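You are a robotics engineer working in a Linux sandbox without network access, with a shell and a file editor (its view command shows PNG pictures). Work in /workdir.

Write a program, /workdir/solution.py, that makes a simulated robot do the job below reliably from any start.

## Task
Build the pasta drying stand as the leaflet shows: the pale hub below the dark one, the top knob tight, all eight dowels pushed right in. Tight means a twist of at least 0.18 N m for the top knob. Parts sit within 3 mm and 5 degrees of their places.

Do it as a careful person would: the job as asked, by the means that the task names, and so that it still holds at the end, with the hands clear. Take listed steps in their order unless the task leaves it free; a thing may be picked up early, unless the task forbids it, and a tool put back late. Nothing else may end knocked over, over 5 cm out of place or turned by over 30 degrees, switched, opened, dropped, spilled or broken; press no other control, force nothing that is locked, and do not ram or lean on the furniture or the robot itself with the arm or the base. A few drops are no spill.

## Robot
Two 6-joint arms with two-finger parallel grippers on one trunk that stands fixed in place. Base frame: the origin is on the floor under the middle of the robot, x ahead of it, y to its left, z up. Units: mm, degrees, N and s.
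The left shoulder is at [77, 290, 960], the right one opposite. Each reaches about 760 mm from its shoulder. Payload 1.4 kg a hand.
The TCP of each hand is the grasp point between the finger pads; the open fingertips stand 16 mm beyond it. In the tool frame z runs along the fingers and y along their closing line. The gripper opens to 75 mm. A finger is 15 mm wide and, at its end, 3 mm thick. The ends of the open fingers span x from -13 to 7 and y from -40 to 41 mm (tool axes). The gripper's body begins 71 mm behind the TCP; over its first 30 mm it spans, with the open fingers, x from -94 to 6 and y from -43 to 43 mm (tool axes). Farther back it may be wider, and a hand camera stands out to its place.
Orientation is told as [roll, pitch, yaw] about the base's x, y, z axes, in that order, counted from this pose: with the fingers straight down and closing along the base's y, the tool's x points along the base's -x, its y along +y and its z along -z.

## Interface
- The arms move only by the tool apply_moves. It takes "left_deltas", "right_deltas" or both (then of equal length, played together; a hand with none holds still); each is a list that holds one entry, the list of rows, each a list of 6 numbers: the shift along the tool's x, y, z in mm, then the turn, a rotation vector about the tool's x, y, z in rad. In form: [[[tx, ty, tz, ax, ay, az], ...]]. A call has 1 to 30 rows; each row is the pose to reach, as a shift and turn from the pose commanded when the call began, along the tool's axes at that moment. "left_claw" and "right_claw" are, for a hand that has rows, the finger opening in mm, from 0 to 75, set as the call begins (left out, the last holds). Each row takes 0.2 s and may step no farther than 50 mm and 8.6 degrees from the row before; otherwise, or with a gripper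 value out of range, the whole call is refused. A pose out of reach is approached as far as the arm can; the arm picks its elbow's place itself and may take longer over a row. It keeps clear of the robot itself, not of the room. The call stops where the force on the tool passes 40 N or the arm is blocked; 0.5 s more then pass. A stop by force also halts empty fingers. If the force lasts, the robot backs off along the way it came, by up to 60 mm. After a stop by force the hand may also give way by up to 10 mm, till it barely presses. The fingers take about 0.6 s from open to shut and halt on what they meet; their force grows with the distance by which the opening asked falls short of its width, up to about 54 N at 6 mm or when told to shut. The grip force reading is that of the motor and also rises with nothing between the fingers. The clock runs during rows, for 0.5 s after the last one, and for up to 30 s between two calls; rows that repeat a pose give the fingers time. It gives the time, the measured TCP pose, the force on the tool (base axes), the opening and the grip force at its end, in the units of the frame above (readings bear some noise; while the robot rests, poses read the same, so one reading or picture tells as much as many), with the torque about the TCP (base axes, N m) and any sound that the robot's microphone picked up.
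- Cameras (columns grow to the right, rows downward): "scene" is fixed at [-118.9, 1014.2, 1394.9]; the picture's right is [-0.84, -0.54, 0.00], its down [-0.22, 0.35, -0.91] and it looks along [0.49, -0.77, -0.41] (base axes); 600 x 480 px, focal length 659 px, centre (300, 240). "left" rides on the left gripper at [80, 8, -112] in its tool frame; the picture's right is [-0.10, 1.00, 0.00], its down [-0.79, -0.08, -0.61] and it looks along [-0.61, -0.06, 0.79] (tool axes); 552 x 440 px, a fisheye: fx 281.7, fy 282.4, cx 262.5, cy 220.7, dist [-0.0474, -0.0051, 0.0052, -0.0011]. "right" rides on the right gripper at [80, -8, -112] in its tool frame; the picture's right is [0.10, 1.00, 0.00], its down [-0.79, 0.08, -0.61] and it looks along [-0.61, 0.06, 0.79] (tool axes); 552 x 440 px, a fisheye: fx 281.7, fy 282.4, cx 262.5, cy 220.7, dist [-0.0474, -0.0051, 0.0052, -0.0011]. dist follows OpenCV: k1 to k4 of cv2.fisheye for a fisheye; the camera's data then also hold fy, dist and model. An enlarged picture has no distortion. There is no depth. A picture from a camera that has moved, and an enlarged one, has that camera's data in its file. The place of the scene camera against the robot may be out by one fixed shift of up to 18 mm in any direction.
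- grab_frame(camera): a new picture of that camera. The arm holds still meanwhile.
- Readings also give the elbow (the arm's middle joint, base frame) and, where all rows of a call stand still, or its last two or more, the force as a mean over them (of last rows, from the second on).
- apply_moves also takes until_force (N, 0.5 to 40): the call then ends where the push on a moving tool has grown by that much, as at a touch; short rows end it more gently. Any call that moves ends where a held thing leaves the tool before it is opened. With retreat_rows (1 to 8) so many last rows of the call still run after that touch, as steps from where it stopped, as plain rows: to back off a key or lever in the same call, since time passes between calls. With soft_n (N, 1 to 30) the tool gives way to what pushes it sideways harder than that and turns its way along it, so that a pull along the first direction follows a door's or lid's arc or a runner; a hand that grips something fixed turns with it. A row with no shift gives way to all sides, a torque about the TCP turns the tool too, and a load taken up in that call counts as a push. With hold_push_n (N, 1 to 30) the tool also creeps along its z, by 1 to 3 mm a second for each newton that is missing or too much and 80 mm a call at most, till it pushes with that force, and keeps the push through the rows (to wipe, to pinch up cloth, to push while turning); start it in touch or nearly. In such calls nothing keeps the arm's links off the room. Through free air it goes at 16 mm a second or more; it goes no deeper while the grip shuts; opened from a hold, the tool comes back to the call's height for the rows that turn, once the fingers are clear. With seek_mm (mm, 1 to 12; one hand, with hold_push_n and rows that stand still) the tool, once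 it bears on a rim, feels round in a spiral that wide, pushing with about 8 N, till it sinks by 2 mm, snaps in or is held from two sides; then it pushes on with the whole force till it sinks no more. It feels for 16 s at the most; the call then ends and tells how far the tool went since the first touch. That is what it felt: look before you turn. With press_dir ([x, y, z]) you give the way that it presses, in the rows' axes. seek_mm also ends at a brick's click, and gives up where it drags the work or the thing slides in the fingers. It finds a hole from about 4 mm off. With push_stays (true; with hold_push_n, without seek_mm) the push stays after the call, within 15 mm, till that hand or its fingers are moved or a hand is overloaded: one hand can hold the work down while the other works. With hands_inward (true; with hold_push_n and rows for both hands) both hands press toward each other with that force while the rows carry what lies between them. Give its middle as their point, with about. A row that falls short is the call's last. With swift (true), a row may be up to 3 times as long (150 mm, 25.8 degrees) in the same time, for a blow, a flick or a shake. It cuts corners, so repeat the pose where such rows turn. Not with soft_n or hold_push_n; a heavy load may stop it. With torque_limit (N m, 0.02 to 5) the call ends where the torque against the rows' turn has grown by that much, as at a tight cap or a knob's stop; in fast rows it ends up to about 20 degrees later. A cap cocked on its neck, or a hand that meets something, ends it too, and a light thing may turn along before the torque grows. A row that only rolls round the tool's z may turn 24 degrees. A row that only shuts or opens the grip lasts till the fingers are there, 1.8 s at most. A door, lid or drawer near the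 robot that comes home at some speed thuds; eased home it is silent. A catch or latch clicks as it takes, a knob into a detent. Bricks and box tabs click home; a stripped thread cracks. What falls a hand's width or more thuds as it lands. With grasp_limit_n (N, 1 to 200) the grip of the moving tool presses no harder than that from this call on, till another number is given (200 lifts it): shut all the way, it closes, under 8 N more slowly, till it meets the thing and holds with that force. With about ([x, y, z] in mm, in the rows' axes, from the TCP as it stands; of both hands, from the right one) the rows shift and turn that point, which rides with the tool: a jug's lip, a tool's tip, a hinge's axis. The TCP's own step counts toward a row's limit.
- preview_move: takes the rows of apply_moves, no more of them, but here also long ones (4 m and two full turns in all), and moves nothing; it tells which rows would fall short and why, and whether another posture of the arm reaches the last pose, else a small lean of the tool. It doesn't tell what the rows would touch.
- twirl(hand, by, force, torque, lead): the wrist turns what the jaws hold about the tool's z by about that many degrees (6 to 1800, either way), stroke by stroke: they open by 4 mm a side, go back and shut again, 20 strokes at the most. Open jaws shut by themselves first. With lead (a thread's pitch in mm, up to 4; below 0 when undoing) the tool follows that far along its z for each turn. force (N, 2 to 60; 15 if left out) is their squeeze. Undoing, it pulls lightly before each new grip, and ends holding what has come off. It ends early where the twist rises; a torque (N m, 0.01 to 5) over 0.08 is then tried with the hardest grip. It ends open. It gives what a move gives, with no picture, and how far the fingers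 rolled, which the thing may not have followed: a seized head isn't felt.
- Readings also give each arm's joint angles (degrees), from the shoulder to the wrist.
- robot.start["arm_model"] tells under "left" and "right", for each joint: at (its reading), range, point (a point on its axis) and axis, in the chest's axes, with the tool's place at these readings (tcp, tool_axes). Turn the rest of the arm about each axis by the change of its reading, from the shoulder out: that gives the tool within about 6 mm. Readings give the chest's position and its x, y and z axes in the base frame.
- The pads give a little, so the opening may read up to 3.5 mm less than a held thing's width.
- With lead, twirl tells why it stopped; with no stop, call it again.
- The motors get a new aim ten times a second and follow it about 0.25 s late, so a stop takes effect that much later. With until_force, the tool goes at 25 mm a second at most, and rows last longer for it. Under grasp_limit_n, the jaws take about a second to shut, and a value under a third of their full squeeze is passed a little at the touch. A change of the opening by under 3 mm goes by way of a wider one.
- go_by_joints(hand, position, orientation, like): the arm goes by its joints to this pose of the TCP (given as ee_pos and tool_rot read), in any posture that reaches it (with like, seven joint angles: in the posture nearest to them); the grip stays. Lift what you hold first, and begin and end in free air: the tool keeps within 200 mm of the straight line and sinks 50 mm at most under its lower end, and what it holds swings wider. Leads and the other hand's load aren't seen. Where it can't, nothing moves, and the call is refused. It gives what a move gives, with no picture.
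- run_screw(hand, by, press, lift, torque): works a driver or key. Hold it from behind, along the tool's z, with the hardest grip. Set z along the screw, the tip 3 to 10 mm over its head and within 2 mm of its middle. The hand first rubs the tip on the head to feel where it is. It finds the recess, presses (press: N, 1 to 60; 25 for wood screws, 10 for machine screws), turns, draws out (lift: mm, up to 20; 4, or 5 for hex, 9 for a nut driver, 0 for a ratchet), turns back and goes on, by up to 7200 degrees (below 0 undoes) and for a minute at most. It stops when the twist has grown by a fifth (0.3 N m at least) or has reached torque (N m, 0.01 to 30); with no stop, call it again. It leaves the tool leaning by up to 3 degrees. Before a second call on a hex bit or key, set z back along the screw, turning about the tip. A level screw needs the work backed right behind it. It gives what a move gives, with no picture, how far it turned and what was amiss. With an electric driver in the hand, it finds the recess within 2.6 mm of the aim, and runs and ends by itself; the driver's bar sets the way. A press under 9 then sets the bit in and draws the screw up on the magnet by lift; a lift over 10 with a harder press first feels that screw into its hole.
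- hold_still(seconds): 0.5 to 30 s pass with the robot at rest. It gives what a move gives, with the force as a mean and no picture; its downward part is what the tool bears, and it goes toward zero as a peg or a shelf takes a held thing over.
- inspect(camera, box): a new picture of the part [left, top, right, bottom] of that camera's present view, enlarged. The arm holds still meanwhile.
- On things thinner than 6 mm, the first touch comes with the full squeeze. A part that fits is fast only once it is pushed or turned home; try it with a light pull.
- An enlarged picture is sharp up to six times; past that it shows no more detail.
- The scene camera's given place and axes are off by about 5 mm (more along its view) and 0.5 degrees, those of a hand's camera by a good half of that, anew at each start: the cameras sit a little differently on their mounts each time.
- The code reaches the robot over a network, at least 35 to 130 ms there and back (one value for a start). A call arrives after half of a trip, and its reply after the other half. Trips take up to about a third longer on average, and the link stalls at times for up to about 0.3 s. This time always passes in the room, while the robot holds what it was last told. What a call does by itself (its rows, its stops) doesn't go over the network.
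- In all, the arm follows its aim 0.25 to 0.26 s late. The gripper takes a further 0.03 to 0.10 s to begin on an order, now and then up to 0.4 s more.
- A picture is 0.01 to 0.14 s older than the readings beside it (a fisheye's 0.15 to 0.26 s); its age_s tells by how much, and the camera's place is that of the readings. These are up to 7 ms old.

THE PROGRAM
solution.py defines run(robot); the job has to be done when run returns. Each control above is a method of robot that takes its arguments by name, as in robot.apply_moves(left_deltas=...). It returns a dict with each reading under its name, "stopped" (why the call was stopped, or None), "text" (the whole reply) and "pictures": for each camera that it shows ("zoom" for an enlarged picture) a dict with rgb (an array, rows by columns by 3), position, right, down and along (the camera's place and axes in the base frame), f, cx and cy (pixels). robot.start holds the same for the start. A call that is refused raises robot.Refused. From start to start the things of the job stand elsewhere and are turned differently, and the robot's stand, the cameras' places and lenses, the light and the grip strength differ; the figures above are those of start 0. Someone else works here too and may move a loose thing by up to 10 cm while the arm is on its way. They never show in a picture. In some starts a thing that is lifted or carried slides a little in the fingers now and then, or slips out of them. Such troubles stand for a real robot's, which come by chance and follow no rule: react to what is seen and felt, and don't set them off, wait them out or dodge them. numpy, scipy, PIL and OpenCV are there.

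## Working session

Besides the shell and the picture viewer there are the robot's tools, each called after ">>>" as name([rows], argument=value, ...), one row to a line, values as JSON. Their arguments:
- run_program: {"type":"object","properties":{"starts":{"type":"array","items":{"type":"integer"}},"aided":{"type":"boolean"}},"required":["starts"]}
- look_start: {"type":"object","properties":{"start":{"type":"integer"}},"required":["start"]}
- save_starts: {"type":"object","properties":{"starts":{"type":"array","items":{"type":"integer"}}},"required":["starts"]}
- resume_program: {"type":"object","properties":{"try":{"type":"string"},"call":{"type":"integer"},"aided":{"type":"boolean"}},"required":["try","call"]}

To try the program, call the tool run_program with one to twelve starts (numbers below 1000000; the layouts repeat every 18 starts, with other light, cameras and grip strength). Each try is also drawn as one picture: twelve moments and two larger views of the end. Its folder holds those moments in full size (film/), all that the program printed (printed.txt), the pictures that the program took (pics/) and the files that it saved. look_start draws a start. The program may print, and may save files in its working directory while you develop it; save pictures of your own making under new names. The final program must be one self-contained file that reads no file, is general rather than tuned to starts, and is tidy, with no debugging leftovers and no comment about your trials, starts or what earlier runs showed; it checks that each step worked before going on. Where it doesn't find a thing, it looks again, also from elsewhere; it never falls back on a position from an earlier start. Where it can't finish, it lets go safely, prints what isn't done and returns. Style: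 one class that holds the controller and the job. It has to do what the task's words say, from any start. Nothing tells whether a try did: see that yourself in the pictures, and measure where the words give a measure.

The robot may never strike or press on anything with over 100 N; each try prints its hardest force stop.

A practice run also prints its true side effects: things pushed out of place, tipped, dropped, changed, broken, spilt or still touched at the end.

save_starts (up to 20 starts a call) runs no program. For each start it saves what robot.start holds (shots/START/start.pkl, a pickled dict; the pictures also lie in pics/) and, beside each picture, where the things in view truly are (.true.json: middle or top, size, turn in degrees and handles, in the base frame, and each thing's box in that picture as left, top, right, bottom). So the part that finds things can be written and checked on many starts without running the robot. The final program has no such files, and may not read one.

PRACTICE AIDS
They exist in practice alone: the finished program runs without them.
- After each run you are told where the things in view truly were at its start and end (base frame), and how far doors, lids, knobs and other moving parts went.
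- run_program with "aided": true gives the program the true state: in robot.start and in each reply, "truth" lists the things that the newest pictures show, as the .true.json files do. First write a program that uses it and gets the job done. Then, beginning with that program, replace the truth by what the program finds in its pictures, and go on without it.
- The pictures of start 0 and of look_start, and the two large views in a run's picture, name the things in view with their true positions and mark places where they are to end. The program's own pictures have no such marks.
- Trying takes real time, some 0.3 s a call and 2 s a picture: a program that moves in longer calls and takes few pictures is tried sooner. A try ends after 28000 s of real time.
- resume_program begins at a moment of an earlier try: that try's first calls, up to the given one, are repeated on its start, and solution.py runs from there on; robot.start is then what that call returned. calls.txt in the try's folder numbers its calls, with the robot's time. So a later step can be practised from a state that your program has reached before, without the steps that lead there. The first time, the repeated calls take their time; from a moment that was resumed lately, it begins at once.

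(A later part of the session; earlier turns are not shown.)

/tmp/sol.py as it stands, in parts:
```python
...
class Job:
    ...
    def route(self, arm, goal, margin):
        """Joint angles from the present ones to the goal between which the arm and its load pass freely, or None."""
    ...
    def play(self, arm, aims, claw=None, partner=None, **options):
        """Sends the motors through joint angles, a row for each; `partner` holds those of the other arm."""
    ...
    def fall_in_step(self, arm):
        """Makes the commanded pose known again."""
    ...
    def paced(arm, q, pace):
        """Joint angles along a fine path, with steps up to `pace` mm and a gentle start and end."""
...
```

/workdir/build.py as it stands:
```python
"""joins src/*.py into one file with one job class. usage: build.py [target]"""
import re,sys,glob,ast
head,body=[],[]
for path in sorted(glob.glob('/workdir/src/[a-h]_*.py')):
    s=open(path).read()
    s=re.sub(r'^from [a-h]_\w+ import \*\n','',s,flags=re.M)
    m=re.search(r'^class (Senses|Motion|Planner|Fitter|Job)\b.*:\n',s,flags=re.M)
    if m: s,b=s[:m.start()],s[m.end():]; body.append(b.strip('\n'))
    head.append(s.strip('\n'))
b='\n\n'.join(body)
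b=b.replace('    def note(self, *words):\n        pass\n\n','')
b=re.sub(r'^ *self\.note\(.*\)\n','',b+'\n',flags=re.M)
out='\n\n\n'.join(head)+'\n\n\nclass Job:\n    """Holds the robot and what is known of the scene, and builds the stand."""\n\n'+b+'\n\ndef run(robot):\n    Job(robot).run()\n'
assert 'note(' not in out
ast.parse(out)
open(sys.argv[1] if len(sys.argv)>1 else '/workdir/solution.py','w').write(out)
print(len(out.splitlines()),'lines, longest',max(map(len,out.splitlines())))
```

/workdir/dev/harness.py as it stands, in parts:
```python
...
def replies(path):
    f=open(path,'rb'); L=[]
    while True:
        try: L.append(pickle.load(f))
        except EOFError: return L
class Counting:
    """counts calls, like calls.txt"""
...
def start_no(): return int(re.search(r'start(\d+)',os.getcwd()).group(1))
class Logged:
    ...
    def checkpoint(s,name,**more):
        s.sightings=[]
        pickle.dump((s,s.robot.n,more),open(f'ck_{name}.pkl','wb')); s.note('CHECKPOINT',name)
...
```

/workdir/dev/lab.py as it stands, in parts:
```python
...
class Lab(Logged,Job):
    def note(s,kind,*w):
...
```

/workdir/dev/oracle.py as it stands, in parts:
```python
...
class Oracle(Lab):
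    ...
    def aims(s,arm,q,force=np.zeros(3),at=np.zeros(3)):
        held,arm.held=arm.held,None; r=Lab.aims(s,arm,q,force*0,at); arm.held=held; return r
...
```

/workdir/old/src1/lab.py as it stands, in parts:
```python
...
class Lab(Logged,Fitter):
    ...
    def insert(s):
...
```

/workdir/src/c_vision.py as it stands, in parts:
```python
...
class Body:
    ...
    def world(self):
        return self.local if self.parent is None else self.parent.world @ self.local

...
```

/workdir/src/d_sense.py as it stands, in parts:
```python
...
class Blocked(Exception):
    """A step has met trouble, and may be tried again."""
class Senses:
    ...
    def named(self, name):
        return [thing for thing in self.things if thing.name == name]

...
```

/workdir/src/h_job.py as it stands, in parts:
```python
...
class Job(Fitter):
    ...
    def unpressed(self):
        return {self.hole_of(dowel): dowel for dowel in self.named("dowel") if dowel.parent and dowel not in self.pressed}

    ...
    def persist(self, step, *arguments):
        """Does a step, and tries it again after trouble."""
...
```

```bash
cd /workdir; for k in 16 17; do grep -n 'DONE\|PRESS\|stroke' /tmp/oracle/start$k/log.txt | tail -42 | cut -c1-130 | grep -v 'stroke' ; grep -c stroke /tmp/oracle/start$k/log.txt; done; awk '$1>=985 && $1<=1040' /tmp/oracle/start16/log.txt | cut -c1-170
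```

```text
537:645 802.3 DONE tighten cpu 19 03:22
573:692 844.3 DONE add_dowel pale cpu 24 03:22
617:746 901.8 DONE add_dowel pale cpu 29 03:22
661:800 959.3 DONE add_dowel pale cpu 33 03:22
694:843 1001.7 DONE add_dowel pale cpu 36 03:22
727:886 1043.3 DONE add_dowel dark cpu 39 03:22
759:928 1083.9 DONE add_dowel dark cpu 42 03:22
803:982 1144.8 DONE add_dowel dark cpu 44 03:22
847:1036 1204.7 DONE add_dowel dark cpu 46 03:22
853:1043 1211.8 PRESS dark [-0. -0.  0. -0. -0. -0.] [ 428.   66. 1008.]
860:1050 1219.3 DONE press_dowel cpu 48 03:23
864:1055 1226.4 PRESS dark [-0. -0. -0. -0. -0.  0.] [ 304.   28. 1008.]
871:1062 1233.9 DONE press_dowel cpu 51 03:23
875:1067 1238.4 PRESS pale [-0. -0.  0.  0.  0.  0.] [358.  73. 940.]
882:1074 1245.9 DONE press_dowel cpu 53 03:23
886:1079 1252.2 PRESS pale [-0.  0.  0.  0.  0.  0.] [473.  12. 940.]
893:1086 1259.9 DONE press_dowel cpu 54 03:23
909:1103 1285.9 PRESS dark [-0. -0.  0. -0.  0.  0.] [ 304.   27. 1008.]
916:1110 1293.4 DONE press_dowel cpu 57 03:23
920:1115 1299.3 PRESS pale [-0. -0. -0.  0.  0.  0.] [358.  72. 940.]
927:1122 1306.8 DONE press_dowel cpu 58 03:23
943:1139 1329.8 PRESS pale [-0. -0.  0. -0.  0.  0.] [373.  76. 940.]
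950:1146 1337.3 DONE press_dowel cpu 59 03:23
954:1151 1341.2 PRESS dark [-0. -0.  0. -0.  0. -0.] [ 312.   40. 1008.]
961:1158 1348.7 DONE press_dowel cpu 59 03:23
35
536:645 804.9 DONE tighten cpu 21 03:22
572:692 850.5 DONE add_dowel pale cpu 24 03:22
605:735 899.9 DONE add_dowel pale cpu 28 03:22
651:791 970.0 DONE add_dowel pale cpu 33 03:22
702:852 1043.8 DONE add_dowel pale cpu 36 03:22
746:906 1102.1 DONE add_dowel dark cpu 39 03:22
790:960 1164.2 DONE add_dowel dark cpu 42 03:22
834:1015 1226.3 DONE add_dowel dark cpu 44 03:22
878:1070 1287.6 DONE add_dowel dark cpu 45 03:22
884:1077 1295.7 PRESS pale [-0.  0. -0. -0. -0.  0.] [390. 197. 940.]
891:1084 1303.2 DONE press_dowel cpu 47 03:23
895:1089 1306.7 PRESS dark [-0.  0.  0.  0. -0.  0.] [ 321.  209. 1008.]
902:1096 1314.2 DONE press_dowel cpu 50 03:23
918:1113 1333.4 PRESS pale [-0.  0.  0.  0. -0. -0.] [345. 211. 940.]
925:1120 1340.9 DONE press_dowel cpu 53 03:23
929:1125 1345.6 PRESS dark [-0. -0.  0.  0.  0. -0.] [ 279.  188. 1008.]
936:1132 1353.1 DONE press_dowel cpu 55 03:23
952:1149 1376.3 PRESS pale [-0.  0.  0. -0.  0. -0.] [344. 211. 940.]
959:1156 1383.8 DONE press_dowel cpu 57 03:23
963:1161 1389.7 PRESS dark [-0.  0.  0.  0.  0. -0.] [ 278.  187. 1008.]
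970:1168 1397.2 DONE press_dowel cpu 58 03:23
986:1185 1420.6 PRESS pale [-0. -0.  0.  0.  0. -0.] [344. 211. 940.]
993:1192 1428.1 DONE press_dowel cpu 59 03:23
1009:1209 1449.1 PRESS dark [-0.  0.  0. -0.  0. -0.] [ 388.  198. 1008.]
1016:1216 1456.6 DONE press_dowel cpu 60 03:23
40
985 1151.2 play r 1 {'grasp_limit_n': 50.0, 'right_claw': 0.0} F [-0.  0.  0.] w 0.0 at [ 384.4  -18.7 1065.1] 
986 1156.2 play r 22 {'torque_limit': 0.45} F [-0.  0.  0.] w 34 at [ 381.3  -14.5 1065.1] 
986 1156.2 stroke 90 False [0.04, 0.02, 0.0]
987 1159.6 play r 14 {'right_claw': 52.0} F [-0.  0.  0.] w 52.0 at [ 382.7  -17.7 1065.3] 
990 1160.1 stand [385.   -15.   -28.11] knob [  0.    -0.   265.72]
990 1160.1 face [1.33 1.75 2.21 2.19 2.12 2.03 2.23 2.72  inf  inf  inf  inf  inf  inf  inf  inf  inf  inf  inf 3.25 2.9  2.83 2.81 2.84]
991 1161.5 play r 4 {'right_claw': 52.0} F [-0.  0.  0.] w 52.0 at [ 382.7  -17.7 1065.3] 
992 1162.7 play r 3  F [-0.  0.  0.] w 52.0 at [ 382.6  -17.7 1065.2] 
993 1163.9 play r 3  F [-0.  0.  0.] w 52.0 at [ 382.6  -17.8 1065.2] 
994 1164.7 play r 1 {'grasp_limit_n': 40, 'right_claw': 0.0} F [-0.  0.  0.] w 0.0 at [ 382.6  -17.8 1065.2] 
995 1168.1 play l 14 {'left_claw': 32.0} F [ 1. -0. -1.] w 32.0 at [636.9 356.1 807.8] 
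999 1170.0 play l 4  F [ 1. -0. -1.] w 32.0 at [636.9 356.1 770.8] 
1002 1171.7 play l 3  F [ 1. -0. -1.] w 32.0 at [636.6 356.  763. ] 
1002 1171.7 pick error dowel [-0.08 -0.27 -0.16 -0.43 -0.02  0.07]
1003 1172.5 play l 1 {'grasp_limit_n': 200, 'left_claw': 0.0} F [ 1. -0. -1.] w 0.0 at [636.6 356.  763. ] 
1004 1174.1 play l 5  F [ 1. -0. -1.] w 10 at [636.6 356.  808. ] 
1006 1174.6 held error [-0.08 -0.27 -0.16 -0.43 -0.02  0.07]
1007 1180.4 play l 26  F [ 1. -0. -1.] w 10 at [ 249.9   62.7 1015.7] 
1011 1180.9 SEEN [ 0. -0. 32. -0.  0. -0.] [0.1 0.2 0.1 0.  0.  0. ] foot [385. -15.]
1012 1182.1 play l 3  F [ 1. -0. -1.] w 10 at [ 271.1   51.3 1015.7] 
1015 1182.6 SEEN [ 0.  0.  8. -0. -0. -0.] [0.1 0.2 0.1 0.  0.  0. ] foot [385. -15.]
1016 1183.8 play l 3  F [ 1. -0. -1.] w 10 at [ 274.5   49.6 1015. ] 
1019 1184.3 SEEN [ 0.12 -0.33  4.18 -0.18  0.36  0.16] [0.1 0.2 0.1 0.  0.  0. ] foot [385. -15.]
1020 1186.7 play l 9  F [ 1. -0. -1.] w 10 at [ 279.5   46.9 1015.7] 
1020 1186.7 felt [ 0.  -0.  -1.5 -0.   0.  -0. ]
1021 1193.3 play l 30  F [ 1. -0. -1.] w 10 at [ 279.5   46.9 1015.7] 
1021 1193.3 felt [ 0.  -0.  -1.5 -0.   0.  -0. ]
1022 1194.3 play l 2  F [ 1. -0. -1.] w 10 at [ 283.5   44.8 1015.7] 
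1023 1196.3 play l 7  F [ 1. -0. -1.] w 10 at [ 287.9   42.4 1015.7] 
1023 1196.3 felt [  0.  -0. -11.  -0.   0.  -0.]
1024 1197.9 play l 5  F [ 1. -0. -1.] w 10 at [ 290.5   41.  1015.7] 
1024 1197.9 felt [  0.  -0. -14.  -0.   0.  -0.]
1025 1200.3 play l 9  F [ 1. -0. -1.] w 10 at [ 293.2   39.6 1015.7] 
1025 1200.3 felt [  0.  -0. -17.  -0.   0.  -0.]
1029 1200.8 SEEN [  0.  -0. -17.  -0.   0.  -0.] [0.1 0.2 0.1 0.  0.  0. ] foot [385. -15.]
1030 1201.8 play l 2 {'left_claw': 44.0} F [ 1. -0. -1.] w 44.0 at [ 293.2   39.6 1015.7] 
1031 1202.8 play r 2  F [-0.  0.  0.] w 34 at [ 382.5  -17.8 1068.6] 
1032 1204.2 play l 4  F [ 1. -0. -1.] w 44.0 at [ 287.5   73.9 1035.4] 
1036 1204.7 SEEN [ -0.74  -0.   -16.38  -0.     3.7   -0.  ] [0. 0. 0. 0. 0. 0.] foot [385. -15.]
1036 1204.7 SITS [-0. -0. -0. -0.  0. -0.]
1036 1204.7 DONE add_dowel dark cpu 46 03:22
1037 1207.7 play l 12  F [ 1. -0. -1.] w 44.0 at [269.6 379.6 991.8] 
1038 1208.5 play l 1 {'grasp_limit_n': 200, 'left_claw': 2.0} F [ 1. -0. -1.] w 2.0 at [269.6 379.6 991.8] 
1038 1208.5 face [0.31 0.85 0.93 0.94 0.98 1.02 1.04 1.07 1.16 1.17 1.2  1.25 1.26 1.3  1.38 1.39 1.43 1.47 1.49 1.52 1.61 1.62 1.65 1.7 ]
1039 1211.3 play l 11  F [ 1. -0. -1.] w 2.0 at [477.9 164.5 998.9] 
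```

```bash
cd /workdir; grep -B2 -H "left the tool" runs/0*/log.txt | grep -v CHECKPOINT | cut -c1-220 | head -40; grep -c "held error" runs/03[4-7]*/log.txt; grep -h "held error" runs/03[4-7]*/log.txt | wc -l; ls runs | tail -20 | tr '\n' ' '
```

```text
runs/029_start3/log.txt-666 982.2 play r 15  F [-1. -4. -3.] w 19.5 at [ 416.9   61.  1070.4] 
runs/029_start3/log.txt-666 982.2 stroke 29 [ 0.56  0.96  0.59  0.25 -0.09  0.06] [0.03, -0.01, 0.02] [0.0, -0.1, 0.02] 0.3
runs/029_start3/log.txt:667 983.0 play r 2  F [-3. -4. -3.] w 5.9 at [ 421.1   59.3 1072.9] in row 2 (right hand): the held thing left the tool
--
runs/033_start15/log.txt-106 100.6 pick error foot [ 0.64 -0.31  0.81  0.47  0.03 -0.27]
runs/033_start15/log.txt-107 102.3 play r 1 {'grasp_limit_n': 200, 'right_claw': 0.0} F [ 0. -1. -0.] w 43.6 at [ 366.8 -112.1  760.4] 
runs/033_start15/log.txt:108 104.3 play r 5  F [-0.  0. -0.] w 0.1 at [ 370.6 -108.5  810. ] in row 5 (right hand): the held thing left the tool
runs/033_start15/log.txt:108 104.3 TROUBLE stopped in row 5 (right hand): the held thing left the tool; the commanded pose is now the measured one
--
runs/033_start15/log.txt-323 376.2 held error [ 0.52  0.26 -2.83  0.42  0.32  0.06]
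runs/033_start15/log.txt-324 381.5 play r 16  F [7. 4. 4.] w 14.6 at [ 329.8   70.2 1113.4] 
runs/033_start15/log.txt:325 384.1 play r 15  F [ 1.  1. -0.] w 0.0 at [ 384.4   45.6 1000. ] in row 11 (right hand): the held thing left the tool | heard: thud, thud
runs/033_start15/log.txt:325 384.1 TROUBLE stopped in row 11 (right hand): the held thing left the tool; the commanded pose is now the measured one
--
runs/035_start12/log.txt-494 644.7 look r:dis97 r:fin79 r:fin100
runs/035_start12/log.txt-494 644.7 held error [-0.81  0.2  -2.51  0.4  -0.12  0.12]
runs/035_start12/log.txt:495 647.7 play r 23  F [-0.  0.  1.] w 0.0 at [570.7 -55.3 887.3] in row 5 (right hand): the held thing left the tool
runs/035_start12/log.txt:495 647.7 TROUBLE stopped in row 5 (right hand): the held thing left the tool; the commanded pose is now the measured one < fit present travel travel try_travel play
--
runs/037_start17/log.txt-378 447.0 look r:dar99 r:fin88 r:fin100
runs/037_start17/log.txt-378 447.0 held error [ 1.    0.12  0.56  0.09  0.06 -0.25]
runs/037_start17/log.txt:379 450.1 play r 20  F [-0.  1.  1.] w 0.2 at [ 409.1   25.1 1053.8] in row 11 (right hand): the held thing left the tool | heard: thud
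runs/037_start17/log.txt:379 450.1 TROUBLE stopped in row 11 (right hand): the held thing left the tool; the commanded pose is now the measured one < fit present travel travel try_travel play
runs/034_start2/log.txt:2
runs/034_start4/log.txt:10
runs/034_start6/log.txt:2
runs/034_start8/log.txt:9
runs/035_start10/log.txt:15
runs/035_start11/log.txt:10
runs/035_start12/log.txt:16
runs/035_start15/log.txt:16
runs/036_start15/log.txt:2
runs/037_start13/log.txt:19
runs/037_start16/log.txt:17
runs/037_start17/log.txt:18
runs/037_start3/log.txt:17
153
032_start1 032_start14 032_start5 033_start0 033_start15 033_start7 033_start9 034_start2 034_start4 034_start6 034_start8 035_start10 035_start11 035_start12 035_start15 036_start15 037_start13 037_start16 037_start17 037_start3 
```

```bash
cd /workdir; cat > dev/exp6.py <<'EOF'
from lab import *
DROPS={2:['dowel2','dowel4','dowel6'],6:['spacer','disc','knob','dowel5'],5:['cross','rod','pale','dowel7'],14:['post','dark','dowel3']}
class Drop(Lab):
    """opens the fingers half way through a carry, once for each listed part"""
    def try_travel(s,arm,goal,claw=None):
        t=arm.held
        key=t and (t.name+(str(1+sum(d.parent is not None and d.parent.name in HOLES for d in s.named('dowel'))) if t.name=='dowel' else ''))
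        if key in s.drops and np.isfinite(goal).all():
            s.fall_in_step(arm)
            if (route:=s.route(arm,goal,22)) is not None:
                s.drops.remove(key)
                path=np.vstack([s.paced(arm,np.linspace(a,b,40),42) for a,b in itertools.pairwise(route)])
                k=max(int(len(path)*s.rng.uniform(.2,.75)),1); s.play(arm,s.aims(arm,path[:k]),claw)
                s.note('DROP',key,t.world[:3,3].round())
                s.play(arm,[arm.command]*3,min(arm.width+14,75)); s.play(arm,[arm.command]*2,0)
                s.left.in_step=s.right.in_step=False
                raise Blocked('dropped on purpose')
        return Lab.try_travel(s,arm,goal,claw)
    def add_dowels(s):
        try: Lab.add_dowels(s)
        except GiveUp as e:
            print('gave up',e); s.persist(s.clear_hands); s.pressed={}
            while s.unpressed(): s.persist(s.press_dowel)
def run(robot):
    pickle.dump(robot.start,open('start.pkl','wb')); s=Drop(Counting(robot)); s.drops=list(DROPS[start_no()]); s.rng=np.random.default_rng(start_no())
    try: s.run(); print('calls',s.robot.n)
    except Exception: s.checkpoint('crash'); print(traceback.format_exc()[-600:])
EOF
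cat > solution.py <<'EOF'
import sys; sys.path.insert(0,'/workdir/dev')
from exp6 import run
EOF
python3 -c "import solution"; rm -rf old/src6; cp -r src old/src6; python3 build.py /tmp/built.py
```

```text
2437 lines, longest 145
```

>>> run_program(starts=[2,6,5,14], aided=true)

```text
start 2: the program ran to its end; ended at 2474 s after 1874 calls; force stops 0; side effects: none; picture: runs/038_start2/film.png
truly, at the start (base frame, mm): drilled foot bar middle [547.0, 51.0, 755.0], turned -115.0 degrees; cross bar middle [501.0, 231.0, 755.0], turned 3.0 degrees; post middle [587.0, -155.0, 753.0], turned -76.0 degrees; lifting rod middle [503.0, -366.0, 818.0], turned -149.0 degrees; pale hub middle [392.0, -294.0, 754.0], turned 171.0 degrees; dowel middle [398.0, 394.0, 757.0], turned -174.0 degrees; dowel middle [440.0, 398.0, 757.0], turned -174.0 degrees; dowel middle [481.0, 403.0, 757.0], turned -174.0 degrees; dowel middle [523.0, 407.0, 757.0], turned -174.0 degrees; dark hub middle [512.0, -270.0, 754.0], turned -60.0 degrees; dowel middle [565.0, 412.0, 757.0], turned -174.0 degrees; dowel middle [607.0, 416.0, 757.0], turned -174.0 degrees; dowel middle [649.0, 420.0, 757.0], turned -174.0 degrees; dowel middle [690.0, 425.0, 757.0], turned -174.0 degrees; spacer middle [383.0, -64.0, 760.0], turned -140.0 degrees; cover disc middle [653.0, -380.0, 745.0], turned 57.0 degrees
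truly, at the end (base frame, mm): drilled foot bar middle [449.0, 4.0, 755.0], turned -76.0 degrees; cross bar middle [449.0, 4.0, 755.0], turned 14.0 degrees; post middle [449.0, 4.0, 894.0], turned -77.0 degrees; lifting rod middle [475.0, -98.0, 815.0], turned -120.0 degrees; pale hub middle [448.0, 4.0, 944.0], turned -77.0 degrees; dowel middle [371.0, 55.0, 940.0], turned 39.0 degrees; dowel middle [433.0, 296.0, 753.0], turned 139.0 degrees; dowel middle [399.0, -73.0, 940.0], turned 130.0 degrees; dowel middle [527.0, -44.0, 940.0], turned -139.0 degrees; dark hub middle [448.0, 4.0, 1012.0], turned 12.0 degrees; dowel middle [496.0, 82.0, 940.0], turned 143.0 degrees; dowel middle [538.0, 25.0, 1008.0], turned -80.0 degrees; dowel middle [358.0, -14.0, 1007.0], turned 102.0 degrees; dowel middle [429.0, 94.0, 1008.0], turned -151.0 degrees; spacer middle [448.0, 4.0, 978.0], turned -167.0 degrees; cover disc middle [448.0, 4.0, 1031.0], turned 102.0 degrees
Trouble: dropped on purpose
Trouble: dropped on purpose
Trouble: dropped on purpose
Trouble: the dowel is not where it was
Trouble: a dowel is not to be found
Trouble: a dowel is not to be found
Trouble: a dowel is not to be found
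Trouble: a dowel is not to be found
Trouble: the dowel lies otherwise than it did
Trouble: a dowel is not to be found
Trouble: a dowel is not to be found
Trouble: the dowel lies otherwise than it did
gave up the dowel lies otherwise than it did
Not done: the dark hub has only 3 dowels right in.
calls 1874

start 6: the program ran to its end; ended at 1329 s after 1041 calls; force stops 0; side effects: tree knob on the floor; picture: runs/038_start6/film.png
truly, at the start (base frame, mm): drilled foot bar middle [357.0, 34.0, 755.0], turned 108.0 degrees; cross bar middle [626.0, 103.0, 755.0], turned -19.0 degrees; post middle [465.0, -153.0, 753.0], turned -90.0 degrees; lifting rod middle [547.0, -321.0, 818.0], turned 144.0 degrees; pale hub middle [296.0, -240.0, 754.0], turned -87.0 degrees; dowel middle [446.0, 384.0, 757.0], turned 154.0 degrees; dowel middle [484.0, 366.0, 757.0], turned 154.0 degrees; dowel middle [521.0, 347.0, 757.0], turned 154.0 degrees; dowel middle [559.0, 329.0, 757.0], turned 154.0 degrees; dark hub middle [448.0, -312.0, 754.0], turned -99.0 degrees; dowel middle [597.0, 311.0, 757.0], turned 154.0 degrees; dowel middle [635.0, 293.0, 757.0], turned 154.0 degrees; dowel middle [673.0, 274.0, 757.0], turned 154.0 degrees; dowel middle [710.0, 256.0, 757.0], turned 154.0 degrees; spacer middle [638.0, -79.0, 760.0], turned -158.0 degrees; cover disc middle [504.0, -34.0, 745.0], turned 109.0 degrees
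truly, at the end (base frame, mm): drilled foot bar middle [356.0, 7.0, 755.0], turned -62.0 degrees; cross bar middle [356.0, 7.0, 755.0], turned 28.0 degrees; post middle [356.0, 7.0, 894.0], turned -63.0 degrees; lifting rod middle [404.0, -86.0, 815.0], turned 178.0 degrees; pale hub middle [356.0, 7.0, 944.0], turned -153.0 degrees; dowel middle [446.0, 384.0, 757.0], turned 154.0 degrees; dowel middle [484.0, 366.0, 757.0], turned 154.0 degrees; dowel middle [521.0, 347.0, 757.0], turned 154.0 degrees; dowel middle [559.0, 329.0, 757.0], turned 154.0 degrees; dark hub middle [356.0, 7.0, 1012.0], turned -63.0 degrees; dowel middle [597.0, 311.0, 757.0], turned 154.0 degrees; dowel middle [635.0, 293.0, 757.0], turned 154.0 degrees; dowel middle [673.0, 274.0, 757.0], turned 154.0 degrees; dowel middle [710.0, 256.0, 757.0], turned 154.0 degrees; spacer middle [356.0, 7.0, 978.0], turned -153.0 degrees; cover disc middle [356.0, 7.0, 1031.0], turned 118.0 degrees
Trouble: the cross lies otherwise than it did
Trouble: dropped on purpose
Trouble: dropped on purpose
Trouble: dropped on purpose
Trouble: the knob is not to be found
Trouble: the knob is not to be found
Trouble: the knob is not to be found
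Trouble: the knob is not to be found
Trouble: the knob is not to be found
Trouble: the knob is not to be found
Trouble: the knob is not to be found
Giving up: the knob is not to be found.
Not done: the knob is not fitted; the knob is not tight; the pale hub has only 0 dowels right in; the dark hub has only 0 dowels right in.
calls 1041

start 5: the program ran to its end; ended at 2475 s after 1830 calls; force stops 0; side effects: none; picture: runs/038_start5/film.png
truly, at the start (base frame, mm): drilled foot bar middle [428.0, -43.0, 755.0], turned -178.0 degrees; cross bar middle [359.0, 132.0, 755.0], turned -103.0 degrees; post middle [421.0, -124.0, 753.0], turned -92.0 degrees; lifting rod middle [451.0, -319.0, 818.0], turned -166.0 degrees; pale hub middle [296.0, -216.0, 754.0], turned -161.0 degrees; dowel middle [291.0, 411.0, 757.0], turned -169.0 degrees; dowel middle [332.0, 419.0, 757.0], turned -169.0 degrees; dowel middle [373.0, 427.0, 757.0], turned -169.0 degrees; dowel middle [414.0, 435.0, 757.0], turned -169.0 degrees; dark hub middle [444.0, -207.0, 754.0], turned -89.0 degrees; dowel middle [456.0, 443.0, 757.0], turned -169.0 degrees; dowel middle [497.0, 451.0, 757.0], turned -169.0 degrees; dowel middle [538.0, 459.0, 757.0], turned -169.0 degrees; dowel middle [579.0, 467.0, 757.0], turned -169.0 degrees; spacer middle [311.0, -306.0, 760.0], turned -117.0 degrees; cover disc middle [435.0, -425.0, 745.0], turned 147.0 degrees
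truly, at the end (base frame, mm): drilled foot bar middle [399.0, -63.0, 755.0], turned 59.0 degrees; cross bar middle [399.0, -63.0, 755.0], turned 149.0 degrees; post middle [399.0, -63.0, 894.0], turned -33.0 degrees; lifting rod middle [451.0, 26.0, 815.0], turned -132.0 degrees; pale hub middle [399.0, -63.0, 944.0], turned -33.0 degrees; dowel middle [381.0, 27.0, 940.0], turned -5.0 degrees; dowel middle [309.0, -82.0, 940.0], turned 85.0 degrees; dowel middle [420.0, -153.0, 940.0], turned 176.0 degrees; dowel middle [489.0, -42.0, 940.0], turned -94.0 degrees; dark hub middle [399.0, -63.0, 1012.0], turned -33.0 degrees; dowel middle [449.0, 14.0, 1008.0], turned 153.0 degrees; dowel middle [477.0, -112.0, 1008.0], turned -125.0 degrees; dowel middle [390.0, 438.0, 753.0], turned 135.0 degrees; dowel middle [323.0, -12.0, 1007.0], turned -118.0 degrees; spacer middle [399.0, -63.0, 978.0], turned -33.0 degrees; cover disc middle [399.0, -63.0, 1031.0], turned 147.0 degrees
Trouble: stopped in row 5 (left hand): the held thing left the tool; the commanded pose is now the measured one
Trouble: dropped on purpose
Trouble: dropped on purpose
Trouble: dropped on purpose
Trouble: dropped on purpose
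Trouble: the dowel lies otherwise than it did
Trouble: a dowel is not to be found
Trouble: a dowel is not to be found
Trouble: a dowel is not to be found
Trouble: a dowel is not to be found
Trouble: a dowel is not to be found
Trouble: a dowel is not to be found
Trouble: a dowel is not to be found
gave up a dowel is not to be found
Not done: the dark hub has only 3 dowels right in.
calls 1830

start 14: the program ran to its end; ended at 2151 s after 1458 calls; force stops 0; side effects: none; picture: runs/038_start14/film.png
truly, at the start (base frame, mm): drilled foot bar middle [493.0, -77.0, 755.0], turned 71.0 degrees; cross bar middle [455.0, 130.0, 755.0], turned 7.0 degrees; post middle [532.0, -260.0, 753.0], turned -86.0 degrees; lifting rod middle [586.0, -332.0, 818.0], turned 164.0 degrees; pale hub middle [332.0, -381.0, 754.0], turned -58.0 degrees; dowel middle [342.0, 305.0, 757.0], turned 176.0 degrees; dowel middle [384.0, 302.0, 757.0], turned 176.0 degrees; dowel middle [426.0, 299.0, 757.0], turned 176.0 degrees; dowel middle [468.0, 296.0, 757.0], turned 176.0 degrees; dark hub middle [433.0, -390.0, 754.0], turned -107.0 degrees; dowel middle [510.0, 293.0, 757.0], turned 176.0 degrees; dowel middle [552.0, 290.0, 757.0], turned 176.0 degrees; dowel middle [594.0, 287.0, 757.0], turned 176.0 degrees; dowel middle [636.0, 284.0, 757.0], turned 176.0 degrees; spacer middle [488.0, -520.0, 760.0], turned -27.0 degrees; cover disc middle [353.0, -177.0, 745.0], turned 44.0 degrees
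truly, at the end (base frame, mm): drilled foot bar middle [382.0, -36.0, 755.0], turned 53.0 degrees; cross bar middle [382.0, -36.0, 755.0], turned -37.0 degrees; post middle [382.0, -36.0, 894.0], turned 51.0 degrees; lifting rod middle [446.0, 48.0, 815.0], turned -113.0 degrees; pale hub middle [382.0, -36.0, 944.0], turned 141.0 degrees; dowel middle [291.0, -45.0, 940.0], turned 78.0 degrees; dowel middle [393.0, -127.0, 940.0], turned 169.0 degrees; dowel middle [372.0, 55.0, 940.0], turned -11.0 degrees; dowel middle [473.0, -24.0, 940.0], turned -99.0 degrees; dark hub middle [382.0, -36.0, 1012.0], turned 50.0 degrees; dowel middle [440.0, 36.0, 1008.0], turned -41.0 degrees; dowel middle [311.0, 22.0, 1008.0], turned -124.0 degrees; dowel middle [323.0, -106.0, 1007.0], turned 123.0 degrees; dowel middle [453.0, -94.0, 1008.0], turned 55.0 degrees; spacer middle [382.0, -36.0, 978.0], turned 51.0 degrees; cover disc middle [382.0, -36.0, 1031.0], turned 50.0 degrees
Trouble: dropped on purpose
Trouble: dropped on purpose
Trouble: dropped on purpose
The stand is built.
calls 1458
```

```bash
cd /workdir; for k in 2 5 6 14; do echo == $k; grep 'DONE\|TROUBLE\|DROP\|PRESS\|aside' runs/038_start$k/log.txt | cut -c1-150 | sed 's/ cpu.*//; s/Blocked <.*//' | awk '{printf "%s | ", $0} END {print ""}' | sed 's/DONE //g; s/  */ /g' | cut -c1-2600; done; cat dev/dw2.py; cat dev/lg.sh
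```

```text
== 2
72 65.9 first_look | 103 122.7 lay_foot | 185 224.9 fit cross | 185 224.9 put aside post | 264 320.0 fit post | 313 381.0 fit rod | 369 447.8 fit pale | 428 518.8 fit spacer | 485 587.9 fit dark | 545 659.9 fit disc | 587 718.7 fit knob | 690 1034.3 tighten | 735 1094.1 add_dowel pale | 759 1138.4 DROP dowel2 [440. 308. 837.] | 761 1140.9 TROUBLE dropped on purpose | 835 1219.2 add_dowel pale | 892 1298.0 add_dowel pale | 918 1343.2 DROP dowel4 [536. 298. 856.] | 920 1345.8 TROUBLE dropped on purpose | 991 1416.2 add_dowel pale | 1036 1469.1 add_dowel dark | 1053 1497.1 DROP dowel6 [ 405. 230. 1056.] | 1055 1499.6 TROUBLE dropped on purpose | 1141 1594.0 add_dowel dark | 1161 1627.5 TROUBLE the dowel is not where it was | 1273 1747.2 add_dowel dark | 1332 1821.4 TROUBLE a dowel is not to be found | 1392 1882.6 TROUBLE a dowel is not to be found | 1452 1940.7 TROUBLE a dowel is not to be found | 1510 1999.5 TROUBLE a dowel is not to be found | 1542 2036.6 TROUBLE the dowel lies otherwise than it did | 1597 2092.0 TROUBLE a dowel is not to be found | 1654 2150.6 TROUBLE a dowel is not to be found | 1719 2215.5 TROUBLE the dowel lies otherwise than it did | 1724 2226.7 clear_hands | 1739 2244.5 PRESS dark [ 0.13 0.45 1.05 2.05 0.25 -0.08] [ 482. 85. 1008.] | 1747 2255.7 press_dowel | 1752 2264.0 PRESS pale [ 1.65 -1.94 0.13 -0.26 -0.06 0.01] [411. 84. 939.] | 1760 2275.1 press_dowel | 1766 2287.4 PRESS pale [ 0.19 -0.08 2.78 -0.04 0.8 0.02] [533. 37. 939.] | 1782 2311.6 press_dowel | 1799 2346.1 PRESS pale [ 0.34 -0.13 2.43 -0.7 0.43 0.02] [369. 57. 940.] | 1807 2357.1 press_dowel | 1823 2389.3 PRESS dark [ 0.23 -0.56 2.22 -2.25 0.53 0.1 ] [ 426. 95. 1007.] | 1831 2400.7 press_dowel | 1836 2408.4 PRESS pale [ 0.21 -0.25 2.28 -0.1 0.32 0. ] [369. 56. 940.]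 | 1844 2419.3 press_dowel | 1861 2451.2 PRESS dark [ 0.15 -0.17 1.92 -0.89 0.51 0.04] [ 426. 96. 1008.] | 1869 2462.6 press_dowel | 1874 2474.2 clear_hands | 
== 5
78 72.2 first_look | 78 72.2 put aside post | 120 129.2 TROUBLE stopped in row 5 (left hand): the held thing left the tool; the commanded pose is now the measured one | 166 185.6 lay_foot | 180 202.7 DROP cross [397. 7. 835.] | 182 205.4 TROUBLE dropped on purpose | 277 328.5 fit cross | 327 393.0 fit post | 345 422.4 DROP rod [ 345. 172. 1250.] | 347 424.9 TROUBLE dropped on purpose | 358 437.8 put aside rod | 432 524.8 fit rod | 447 545.8 DROP pale [ 531. -244. 1176.] | 449 548.5 TROUBLE dropped on purpose | 515 622.4 fit pale | 572 695.8 fit spacer | 629 767.2 fit dark | 685 835.5 fit disc | 742 905.5 fit knob | 844 1214.0 tighten | 896 1283.3 add_dowel pale | 952 1362.5 add_dowel pale | 1017 1444.2 add_dowel pale | 1072 1522.3 add_dowel pale | 1121 1581.0 add_dowel dark | 1169 1634.0 add_dowel dark | 1198 1685.5 DROP dowel7 [ 376. 411. 1130.] | 1200 1688.1 TROUBLE dropped on purpose | 1303 1796.5 add_dowel dark | 1317 1827.7 TROUBLE the dowel lies otherwise than it did | 1371 1883.4 TROUBLE a dowel is not to be found | 1424 1939.8 TROUBLE a dowel is not to be found | 1475 1996.9 TROUBLE a dowel is not to be found | 1524 2050.0 TROUBLE a dowel is not to be found | 1577 2105.8 TROUBLE a dowel is not to be found | 1628 2159.8 TROUBLE a dowel is not to be found | 1678 2217.9 TROUBLE a dowel is not to be found | 1683 2230.1 clear_hands | 1696 2246.4 PRESS dark [ 0.16 -0.67 1. 2.33 0.27 -0.08] [ 432. 27. 1008.] | 1704 2257.6 press_dowel | 1709 2265.8 PRESS pale [ 0.68 -0.86 0.19 0.24 0.29 -0.01] [358. 31. 940.] | 1717 2277.5 press_dowel | 1732 2306.5 PRESS pale [ 0.26 -0.51 2.18 -1.24 0.36 0.04] [319. -0. 940.]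 | 1740 2317.2 press_dowel | 1756 2347.2 PRESS dark [ 0.22 -0.6 1.46 -1.19 0.27 0.05] [ 381. 33. 1007.] | 1764 2358.6 press_dowel | 1769 2366.9 PRESS pale [ 0.21 -0.26 1.94 -0.51 0.19 0.02] [320. -4. 940.] | 1777 2377.9 press_dowel | 1792 2405.9 PRESS dark [ 0.32 -0.27 1.89 -1.33 0.23 0.05] [ 318. -9. 1007.] | 1800 2418.1 press_dowel | 1817 2449.3 PRESS pale [ 0.55 -0.25 0.78 0.03 0.41 0.01] [379. 26. 939.] | 1825 2462.1 press_dowel | 1830 2474.6 clear_hands | 
== 6
68 73.7 first_look | 95 116.3 lay_foot | 99 125.7 TROUBLE the cross lies otherwise than it did | 166 204.7 fit cross | 218 269.5 fit post | 268 334.7 fit rod | 326 404.7 fit pale | 344 433.3 DROP spacer [ 650. -126. 1068.] | 346 436.1 TROUBLE dropped on purpose | 416 518.0 fit spacer | 476 594.0 fit dark | 493 621.6 DROP disc [ 585. -26. 1085.] | 495 624.2 TROUBLE dropped on purpose | 563 700.8 fit disc | 581 727.1 DROP knob [ 421. -231. 922.] | 583 730.0 TROUBLE dropped on purpose | 654 819.2 TROUBLE the knob is not to be found | 718 902.6 TROUBLE the knob is not to be found | 783 988.5 TROUBLE the knob is not to be found | 848 1072.2 TROUBLE the knob is not to be found | 913 1155.4 TROUBLE the knob is not to be found | 977 1241.4 TROUBLE the knob is not to be found | 1039 1324.6 TROUBLE the knob is not to be found | 1041 1329.0 clear_hands | 
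== 14
60 52.3 first_look | 90 112.7 lay_foot | 149 183.7 fit cross | 165 208.8 DROP post [ 425. -103. 876.] | 167 211.5 TROUBLE dropped on purpose | 180 223.5 put aside post | 264 327.1 fit post | 335 421.2 fit rod | 391 494.9 fit pale | 451 576.9 fit spacer | 467 603.6 DROP dark [ 544. -342. 1036.] | 469 606.5 TROUBLE dropped on purpose | 540 693.0 fit dark | 600 771.3 fit disc | 691 888.1 fit knob | 793 1193.3 tighten | 853 1263.0 add_dowel pale | 916 1350.5 add_dowel pale | 943 1400.7 DROP dowel3 [395. 160. 889.] | 945 1403.4 TROUBLE dropped on purpose | 1016 1481.5 add_dowel pale | 1074 1557.5 add_dowel pale | 1128 1627.2 add_dowel dark | 1181 1700.2 add_dowel dark | 1250 1800.1 add_dowel dark | 1315 1895.6 add_dowel dark | 1322 1909.2 PRESS dark [ 0.18 0.47 0.3 0.85 0.03 -0.01] [ 410. 54. 1008.] | 1329 1920.0 press_dowel | 1334 1928.7 PRESS pale [ 0.22 -0.79 1.74 -0.37 0.47 -0.01] [464. 9. 939.] | 1342 1941.0 press_dowel | 1347 1951.8 PRESS pale [ 2.17 -1.43 1.13 -0.43 -0.03 0.02] [339. 49. 939.] | 1355 1963.3 press_dowel | 1371 1991.8 PRESS dark [ 0.38 0.43 0.51 1.68 -0.07 -0.06] [ 305. 18. 1008.] | 1379 2005.2 press_dowel | 1394 2037.5 PRESS pale [ 0.49 -0.27 0.25 -0.16 1.12 0.01] [358. 54. 938.] | 1401 2047.9 press_dowel | 1406 2055.8 PRESS dark [ 0.32 0.08 1. 0.21 -0.19 -0. ] [ 302. 13. 1008.] | 1414 2067.6 press_dowel | 1432 2103.4 PRESS pale [ 0.49 -0.15 -0.79 0.06 -0.31 -0. ] [373. 54. 940.] | 1440 2116.4 press_dowel | 1445 2124.6 PRESS dark [ 0.19 0.16 1.05 -0.34 0.12 0.02] [ 310. 22. 1008.] | 1453 2136.8 press_dowel | 1458 2150.5 clear_hands | 
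"""per-hole time series of seated dowels"""
from harness import *
for run in sys.argv[1:]:
    print(run); S={}
    for n,k,kw,r in replies(f'/workdir/runs/{run}/replies.pkl'):
        T=r.get('truth') or []
        if k not in('inspect','grab_frame'): continue
        H={t['name'][:4]:t for t in T if 'hub' in t['name']}
        for t in T:
            if t['name']=='dowel' and t['centre'][2]>900 and len(H)==2:
                nm,h=min(H.items(),key=lambda h:abs(h[1]['centre'][2]-t['centre'][2])); d=np.array(t['centre'])-h['centre']
                a=(np.degrees(np.arctan2(d[1],d[0]))-h['yaw']+20)%360//90
                if np.hypot(*d[:2])<104 and abs(t['tilt']-90)>1.5: S.setdefault((nm,a),[]).append((n,np.hypot(*d[:2]),d[2],t['tilt']))
    for key,v in S.items():
        v=np.array(v); print(' ',key[0],' '.join('%d:%.1f/%.1f/%.1f'%(c[0,0],c[:,1].mean(),c[:,2].mean(),abs(90-c[:,3].mean())) for c in np.array_split(v,min(7,len(v)))))
#!/bin/bash
# lg.sh run [from-call [to-call]]   P=1 also play/felt lines, V=1 also wide lines
awk -v a=${2:-0} -v b=${3:-99999} '$1>=a && $1<=b' /workdir/runs/$1/log.txt | grep -v "CHECKPOINT\|RESULT" | if [ -z "$P" ]; then grep -v "^[0-9]* [0-9.]* felt" | awk '!($3=="play") || /\||stop|ended/'; else grep -v "play . 3  F"; fi | if [ -z "$V" ]; then awk '$3!="wide" && $3!="question"'; else cat; fi | sed "s/^\([0-9]*\) [0-9.]* /\1 /; s/  */ /g; s/'press_dir': \[[^]]*\]//; s/'grasp_limit_n': 200, //; s/\[ /[/g; s/ \]/]/g; s/ [lr]:fin[0-9]*//g; s/\(\.[0-9]\)[0-9]*/\1/g; s/\(SEEN \[[^]]*\]\) \[[^]]*\]/\1/" | cut -c1-${W:-170}
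```

View /workdir/runs/038_start2/film.png

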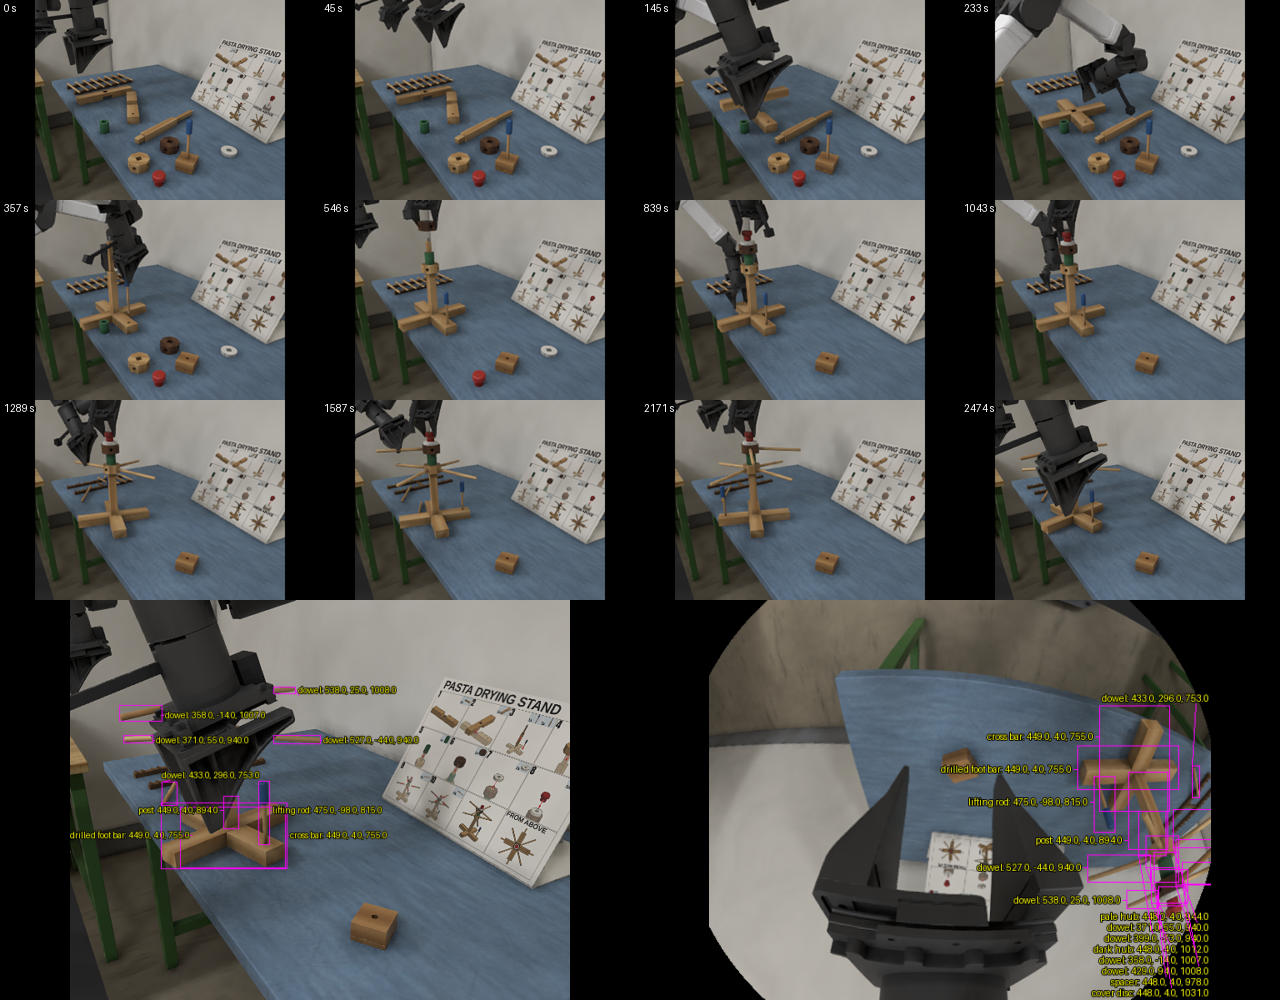

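```bash
cd /workdir; python3 dev/dw2.py 038_start14 038_start2 038_start5 | cut -c1-170; python3 - <<'EOF'
import sys; sys.path.insert(0,'dev')
from harness import *
for run in ('038_start2','038_start5'):
    last=None
    for n,k,kw,r in replies(f'runs/{run}/replies.pkl'):
        if n<740: continue
        T=[(np.round(t['centre']).tolist(),round(t['yaw']),round(t['tilt'],1)) for t in r.get('truth') or [] if t['name']=='dowel' and t['centre'][2]<800 and abs(t['centre'][2]-757)>0.6]
        if T and T!=last and k=='grab_frame': print(run,n,T); last=T
EOF
```

```text
038_start14
  pale 851:91.9/-4.1/3.9 955:91.9/-4.9/4.0 1040:92.8/-5.0/4.0 1120:92.5/-4.9/4.0 1206:92.9/-4.7/4.0 1294:92.7/-4.6/3.6 1377:91.7/-4.1/3.7
  pale 914:91.9/-4.7/3.9 1001:92.2/-4.8/4.0 1077:92.8/-4.6/4.0 1150:93.1/-4.4/3.9 1228:92.8/-5.0/4.0 1313:92.7/-4.6/3.6 1386:92.0/-4.0/3.5
  pale 1014:91.9/-4.0/3.9 1077:92.0/-4.1/4.0 1143:92.5/-5.0/4.0 1206:92.7/-5.0/4.0 1277:93.1/-5.0/4.0 1333:93.2/-5.0/4.0 1399:91.7/-4.0/3.0
  pale 1072:92.0/-4.1/3.7 1126:91.8/-5.0/4.0 1174:92.3/-5.0/4.0 1235:92.3/-4.7/4.0 1299:92.8/-5.0/4.0 1346:92.6/-5.0/4.0 1404:92.5/-4.6/3.6
  dark 1126:92.0/-5.0/4.0 1166:91.6/-5.0/4.0 1217:92.2/-5.0/4.0 1277:92.7/-5.0/4.0 1321:92.7/-5.0/4.0 1363:92.5/-5.0/4.0 1412:92.2/-4.0/3.0
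  dark 1179:91.6/-4.2/3.2 1222:92.1/-4.2/3.2 1266:92.4/-5.0/4.0 1308:92.4/-5.0/4.0 1342:91.9/-5.0/4.0 1386:92.3/-5.0/4.0 1422:92.8/-4.8/3.8
  dark 1248:91.9/-4.0/3.3 1284:92.0/-4.0/3.0 1315:91.8/-4.0/3.0 1342:91.9/-4.0/3.0 1371:92.0/-4.0/3.4 1401:91.8/-4.4/4.0 1431:91.5/-5.0/4.0
  dark 1313:92.1/-4.0/3.7 1332:92.4/-5.0/4.0 1353:92.4/-5.0/4.0 1377:92.1/-4.0/3.0 1399:92.1/-4.0/3.0 1414:91.7/-4.0/3.0 1439:91.7/-4.0/3.4
038_start2
  pale 725:92.3/-4.4/3.6 945:92.8/-4.6/4.0 1134:93.3/-4.9/4.0 1292:93.8/-5.0/4.0 1421:94.1/-5.6/4.0 1558:94.0/-6.0/4.0 1691:93.1/-4.8/3.9
  pale 833:92.2/-4.9/4.0 1022:92.4/-4.9/4.0 1190:93.1/-5.0/4.0 1325:93.1/-5.0/4.0 1445:93.8/-4.6/4.0 1575:93.7/-5.0/4.0 1701:92.2/-4.7/4.1
  pale 890:91.8/-4.8/4.0 1077:92.7/-5.0/4.0 1213:93.0/-5.0/4.0 1352:92.8/-5.0/4.0 1467:93.5/-4.6/4.0 1585:94.1/-5.0/4.0 1704:93.2/-4.6/3.7
  pale 989:92.0/-4.0/3.2 1149:92.5/-5.0/4.0 1272:92.6/-5.0/4.0 1381:93.2/-5.0/4.0 1489:92.9/-5.0/4.0 1611:93.6/-5.0/4.0 1714:93.4/-4.8/3.8
  dark 1034:92.3/-4.6/3.8 1182:92.7/-5.0/4.0 1299:92.3/-5.0/4.0 1405:92.8/-5.0/4.0 1504:93.0/-5.0/4.0 1619:93.3/-5.0/4.0 1719:93.1/-4.7/3.8
  dark 1139:91.9/-4.0/3.5 1241:92.1/-4.7/3.8 1351:92.9/-5.0/4.0 1438:92.9/-5.0/4.0 1534:92.5/-5.0/4.0 1635:93.0/-5.0/4.0 1738:93.3/-4.9/3.9
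  dark 1271:92.0/-4.7/3.8 1353:92.2/-4.4/4.0 1427:92.2/-4.6/4.0 1503:92.3/-5.0/4.0 1585:92.3/-5.0/4.0 1672:92.4/-5.0/4.0 1759:91.5/-4.8/3.9
038_start5
  pale 894:91.9/-4.9/3.9 1047:92.1/-4.7/4.0 1189:92.4/-4.9/4.0 1337:93.0/-5.0/4.0 1449:93.6/-5.0/4.0 1563:93.9/-5.2/4.0 1678:94.1/-5.4/3.9
  pale 950:92.4/-4.4/3.7 1093:92.7/-4.8/4.0 1233:92.6/-5.0/4.0 1357:93.3/-4.5/4.0 1464:93.3/-4.7/4.0 1573:93.3/-5.0/4.0 1693:92.1/-4.5/3.6
  pale 1015:91.7/-4.6/3.8 1144:92.4/-5.0/4.0 1269:92.9/-5.0/4.0 1390:93.2/-5.0/4.0 1492:92.9/-5.0/4.0 1595:93.5/-5.0/4.0 1702:92.4/-4.4/3.6
  pale 1070:91.8/-4.3/4.0 1185:92.9/-4.5/4.0 1310:92.5/-5.0/4.0 1409:93.0/-5.0/4.0 1508:93.4/-5.0/4.0 1602:93.7/-5.0/4.0 1707:92.7/-4.6/3.7
  dark 1119:91.8/-4.0/3.3 1234:92.2/-4.3/3.3 1343:92.5/-5.0/4.0 1431:92.7/-5.0/4.0 1522:92.8/-5.0/4.0 1613:93.2/-5.0/4.0 1709:92.8/-4.7/3.7
  dark 1167:92.3/-4.2/3.5 1275:91.6/-4.9/4.0 1370:92.1/-5.0/4.0 1457:92.1/-4.9/4.0 1544:92.8/-5.0/4.0 1623:92.9/-5.0/4.0 1717:92.3/-4.5/3.5
  dark 1301:91.8/-4.0/3.3 1377:92.2/-4.1/3.3 1448:92.4/-4.8/4.0 1515:92.2/-4.7/4.0 1590:92.3/-5.0/4.0 1659:92.0/-4.6/3.7 1740:91.8/-4.6/3.7
038_start2 771 [([431.0, 300.0, 755.0], 21, 97)]
038_start2 793 [([433.0, 296.0, 753.0], 137, 96), ([482.0, 403.0, 799.0], -173, 90)]
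038_start2 797 [([433.0, 296.0, 753.0], 137, 96)]
038_start2 860 [([433.0, 296.0, 753.0], 138, 96)]
038_start2 930 [([433.0, 296.0, 753.0], 138, 96), ([549.0, 280.0, 745.0], -44, 90)]
038_start2 955 [([433.0, 296.0, 753.0], 138, 96), ([548.0, 281.0, 788.0], -44, 90)]
038_start2 959 [([433.0, 296.0, 753.0], 138, 96)]
038_start2 1051 [([433.0, 296.0, 753.0], 139, 96), ([648.0, 420.0, 797.0], -174, 90)]
038_start2 1065 [([433.0, 296.0, 753.0], 139, 96), ([427.0, 104.0, 745.0], 155, 90)]
038_start2 1148 [([433.0, 296.0, 753.0], 139, 96), ([528.0, 149.0, 745.0], 7, 90)]
038_start2 1236 [([433.0, 296.0, 753.0], 139, 96), ([529.0, 149.0, 787.0], 7, 90)]
038_start2 1240 [([433.0, 296.0, 753.0], 139, 96)]
038_start5 1210 [([390.0, 438.0, 753.0], 135, 96)]
```

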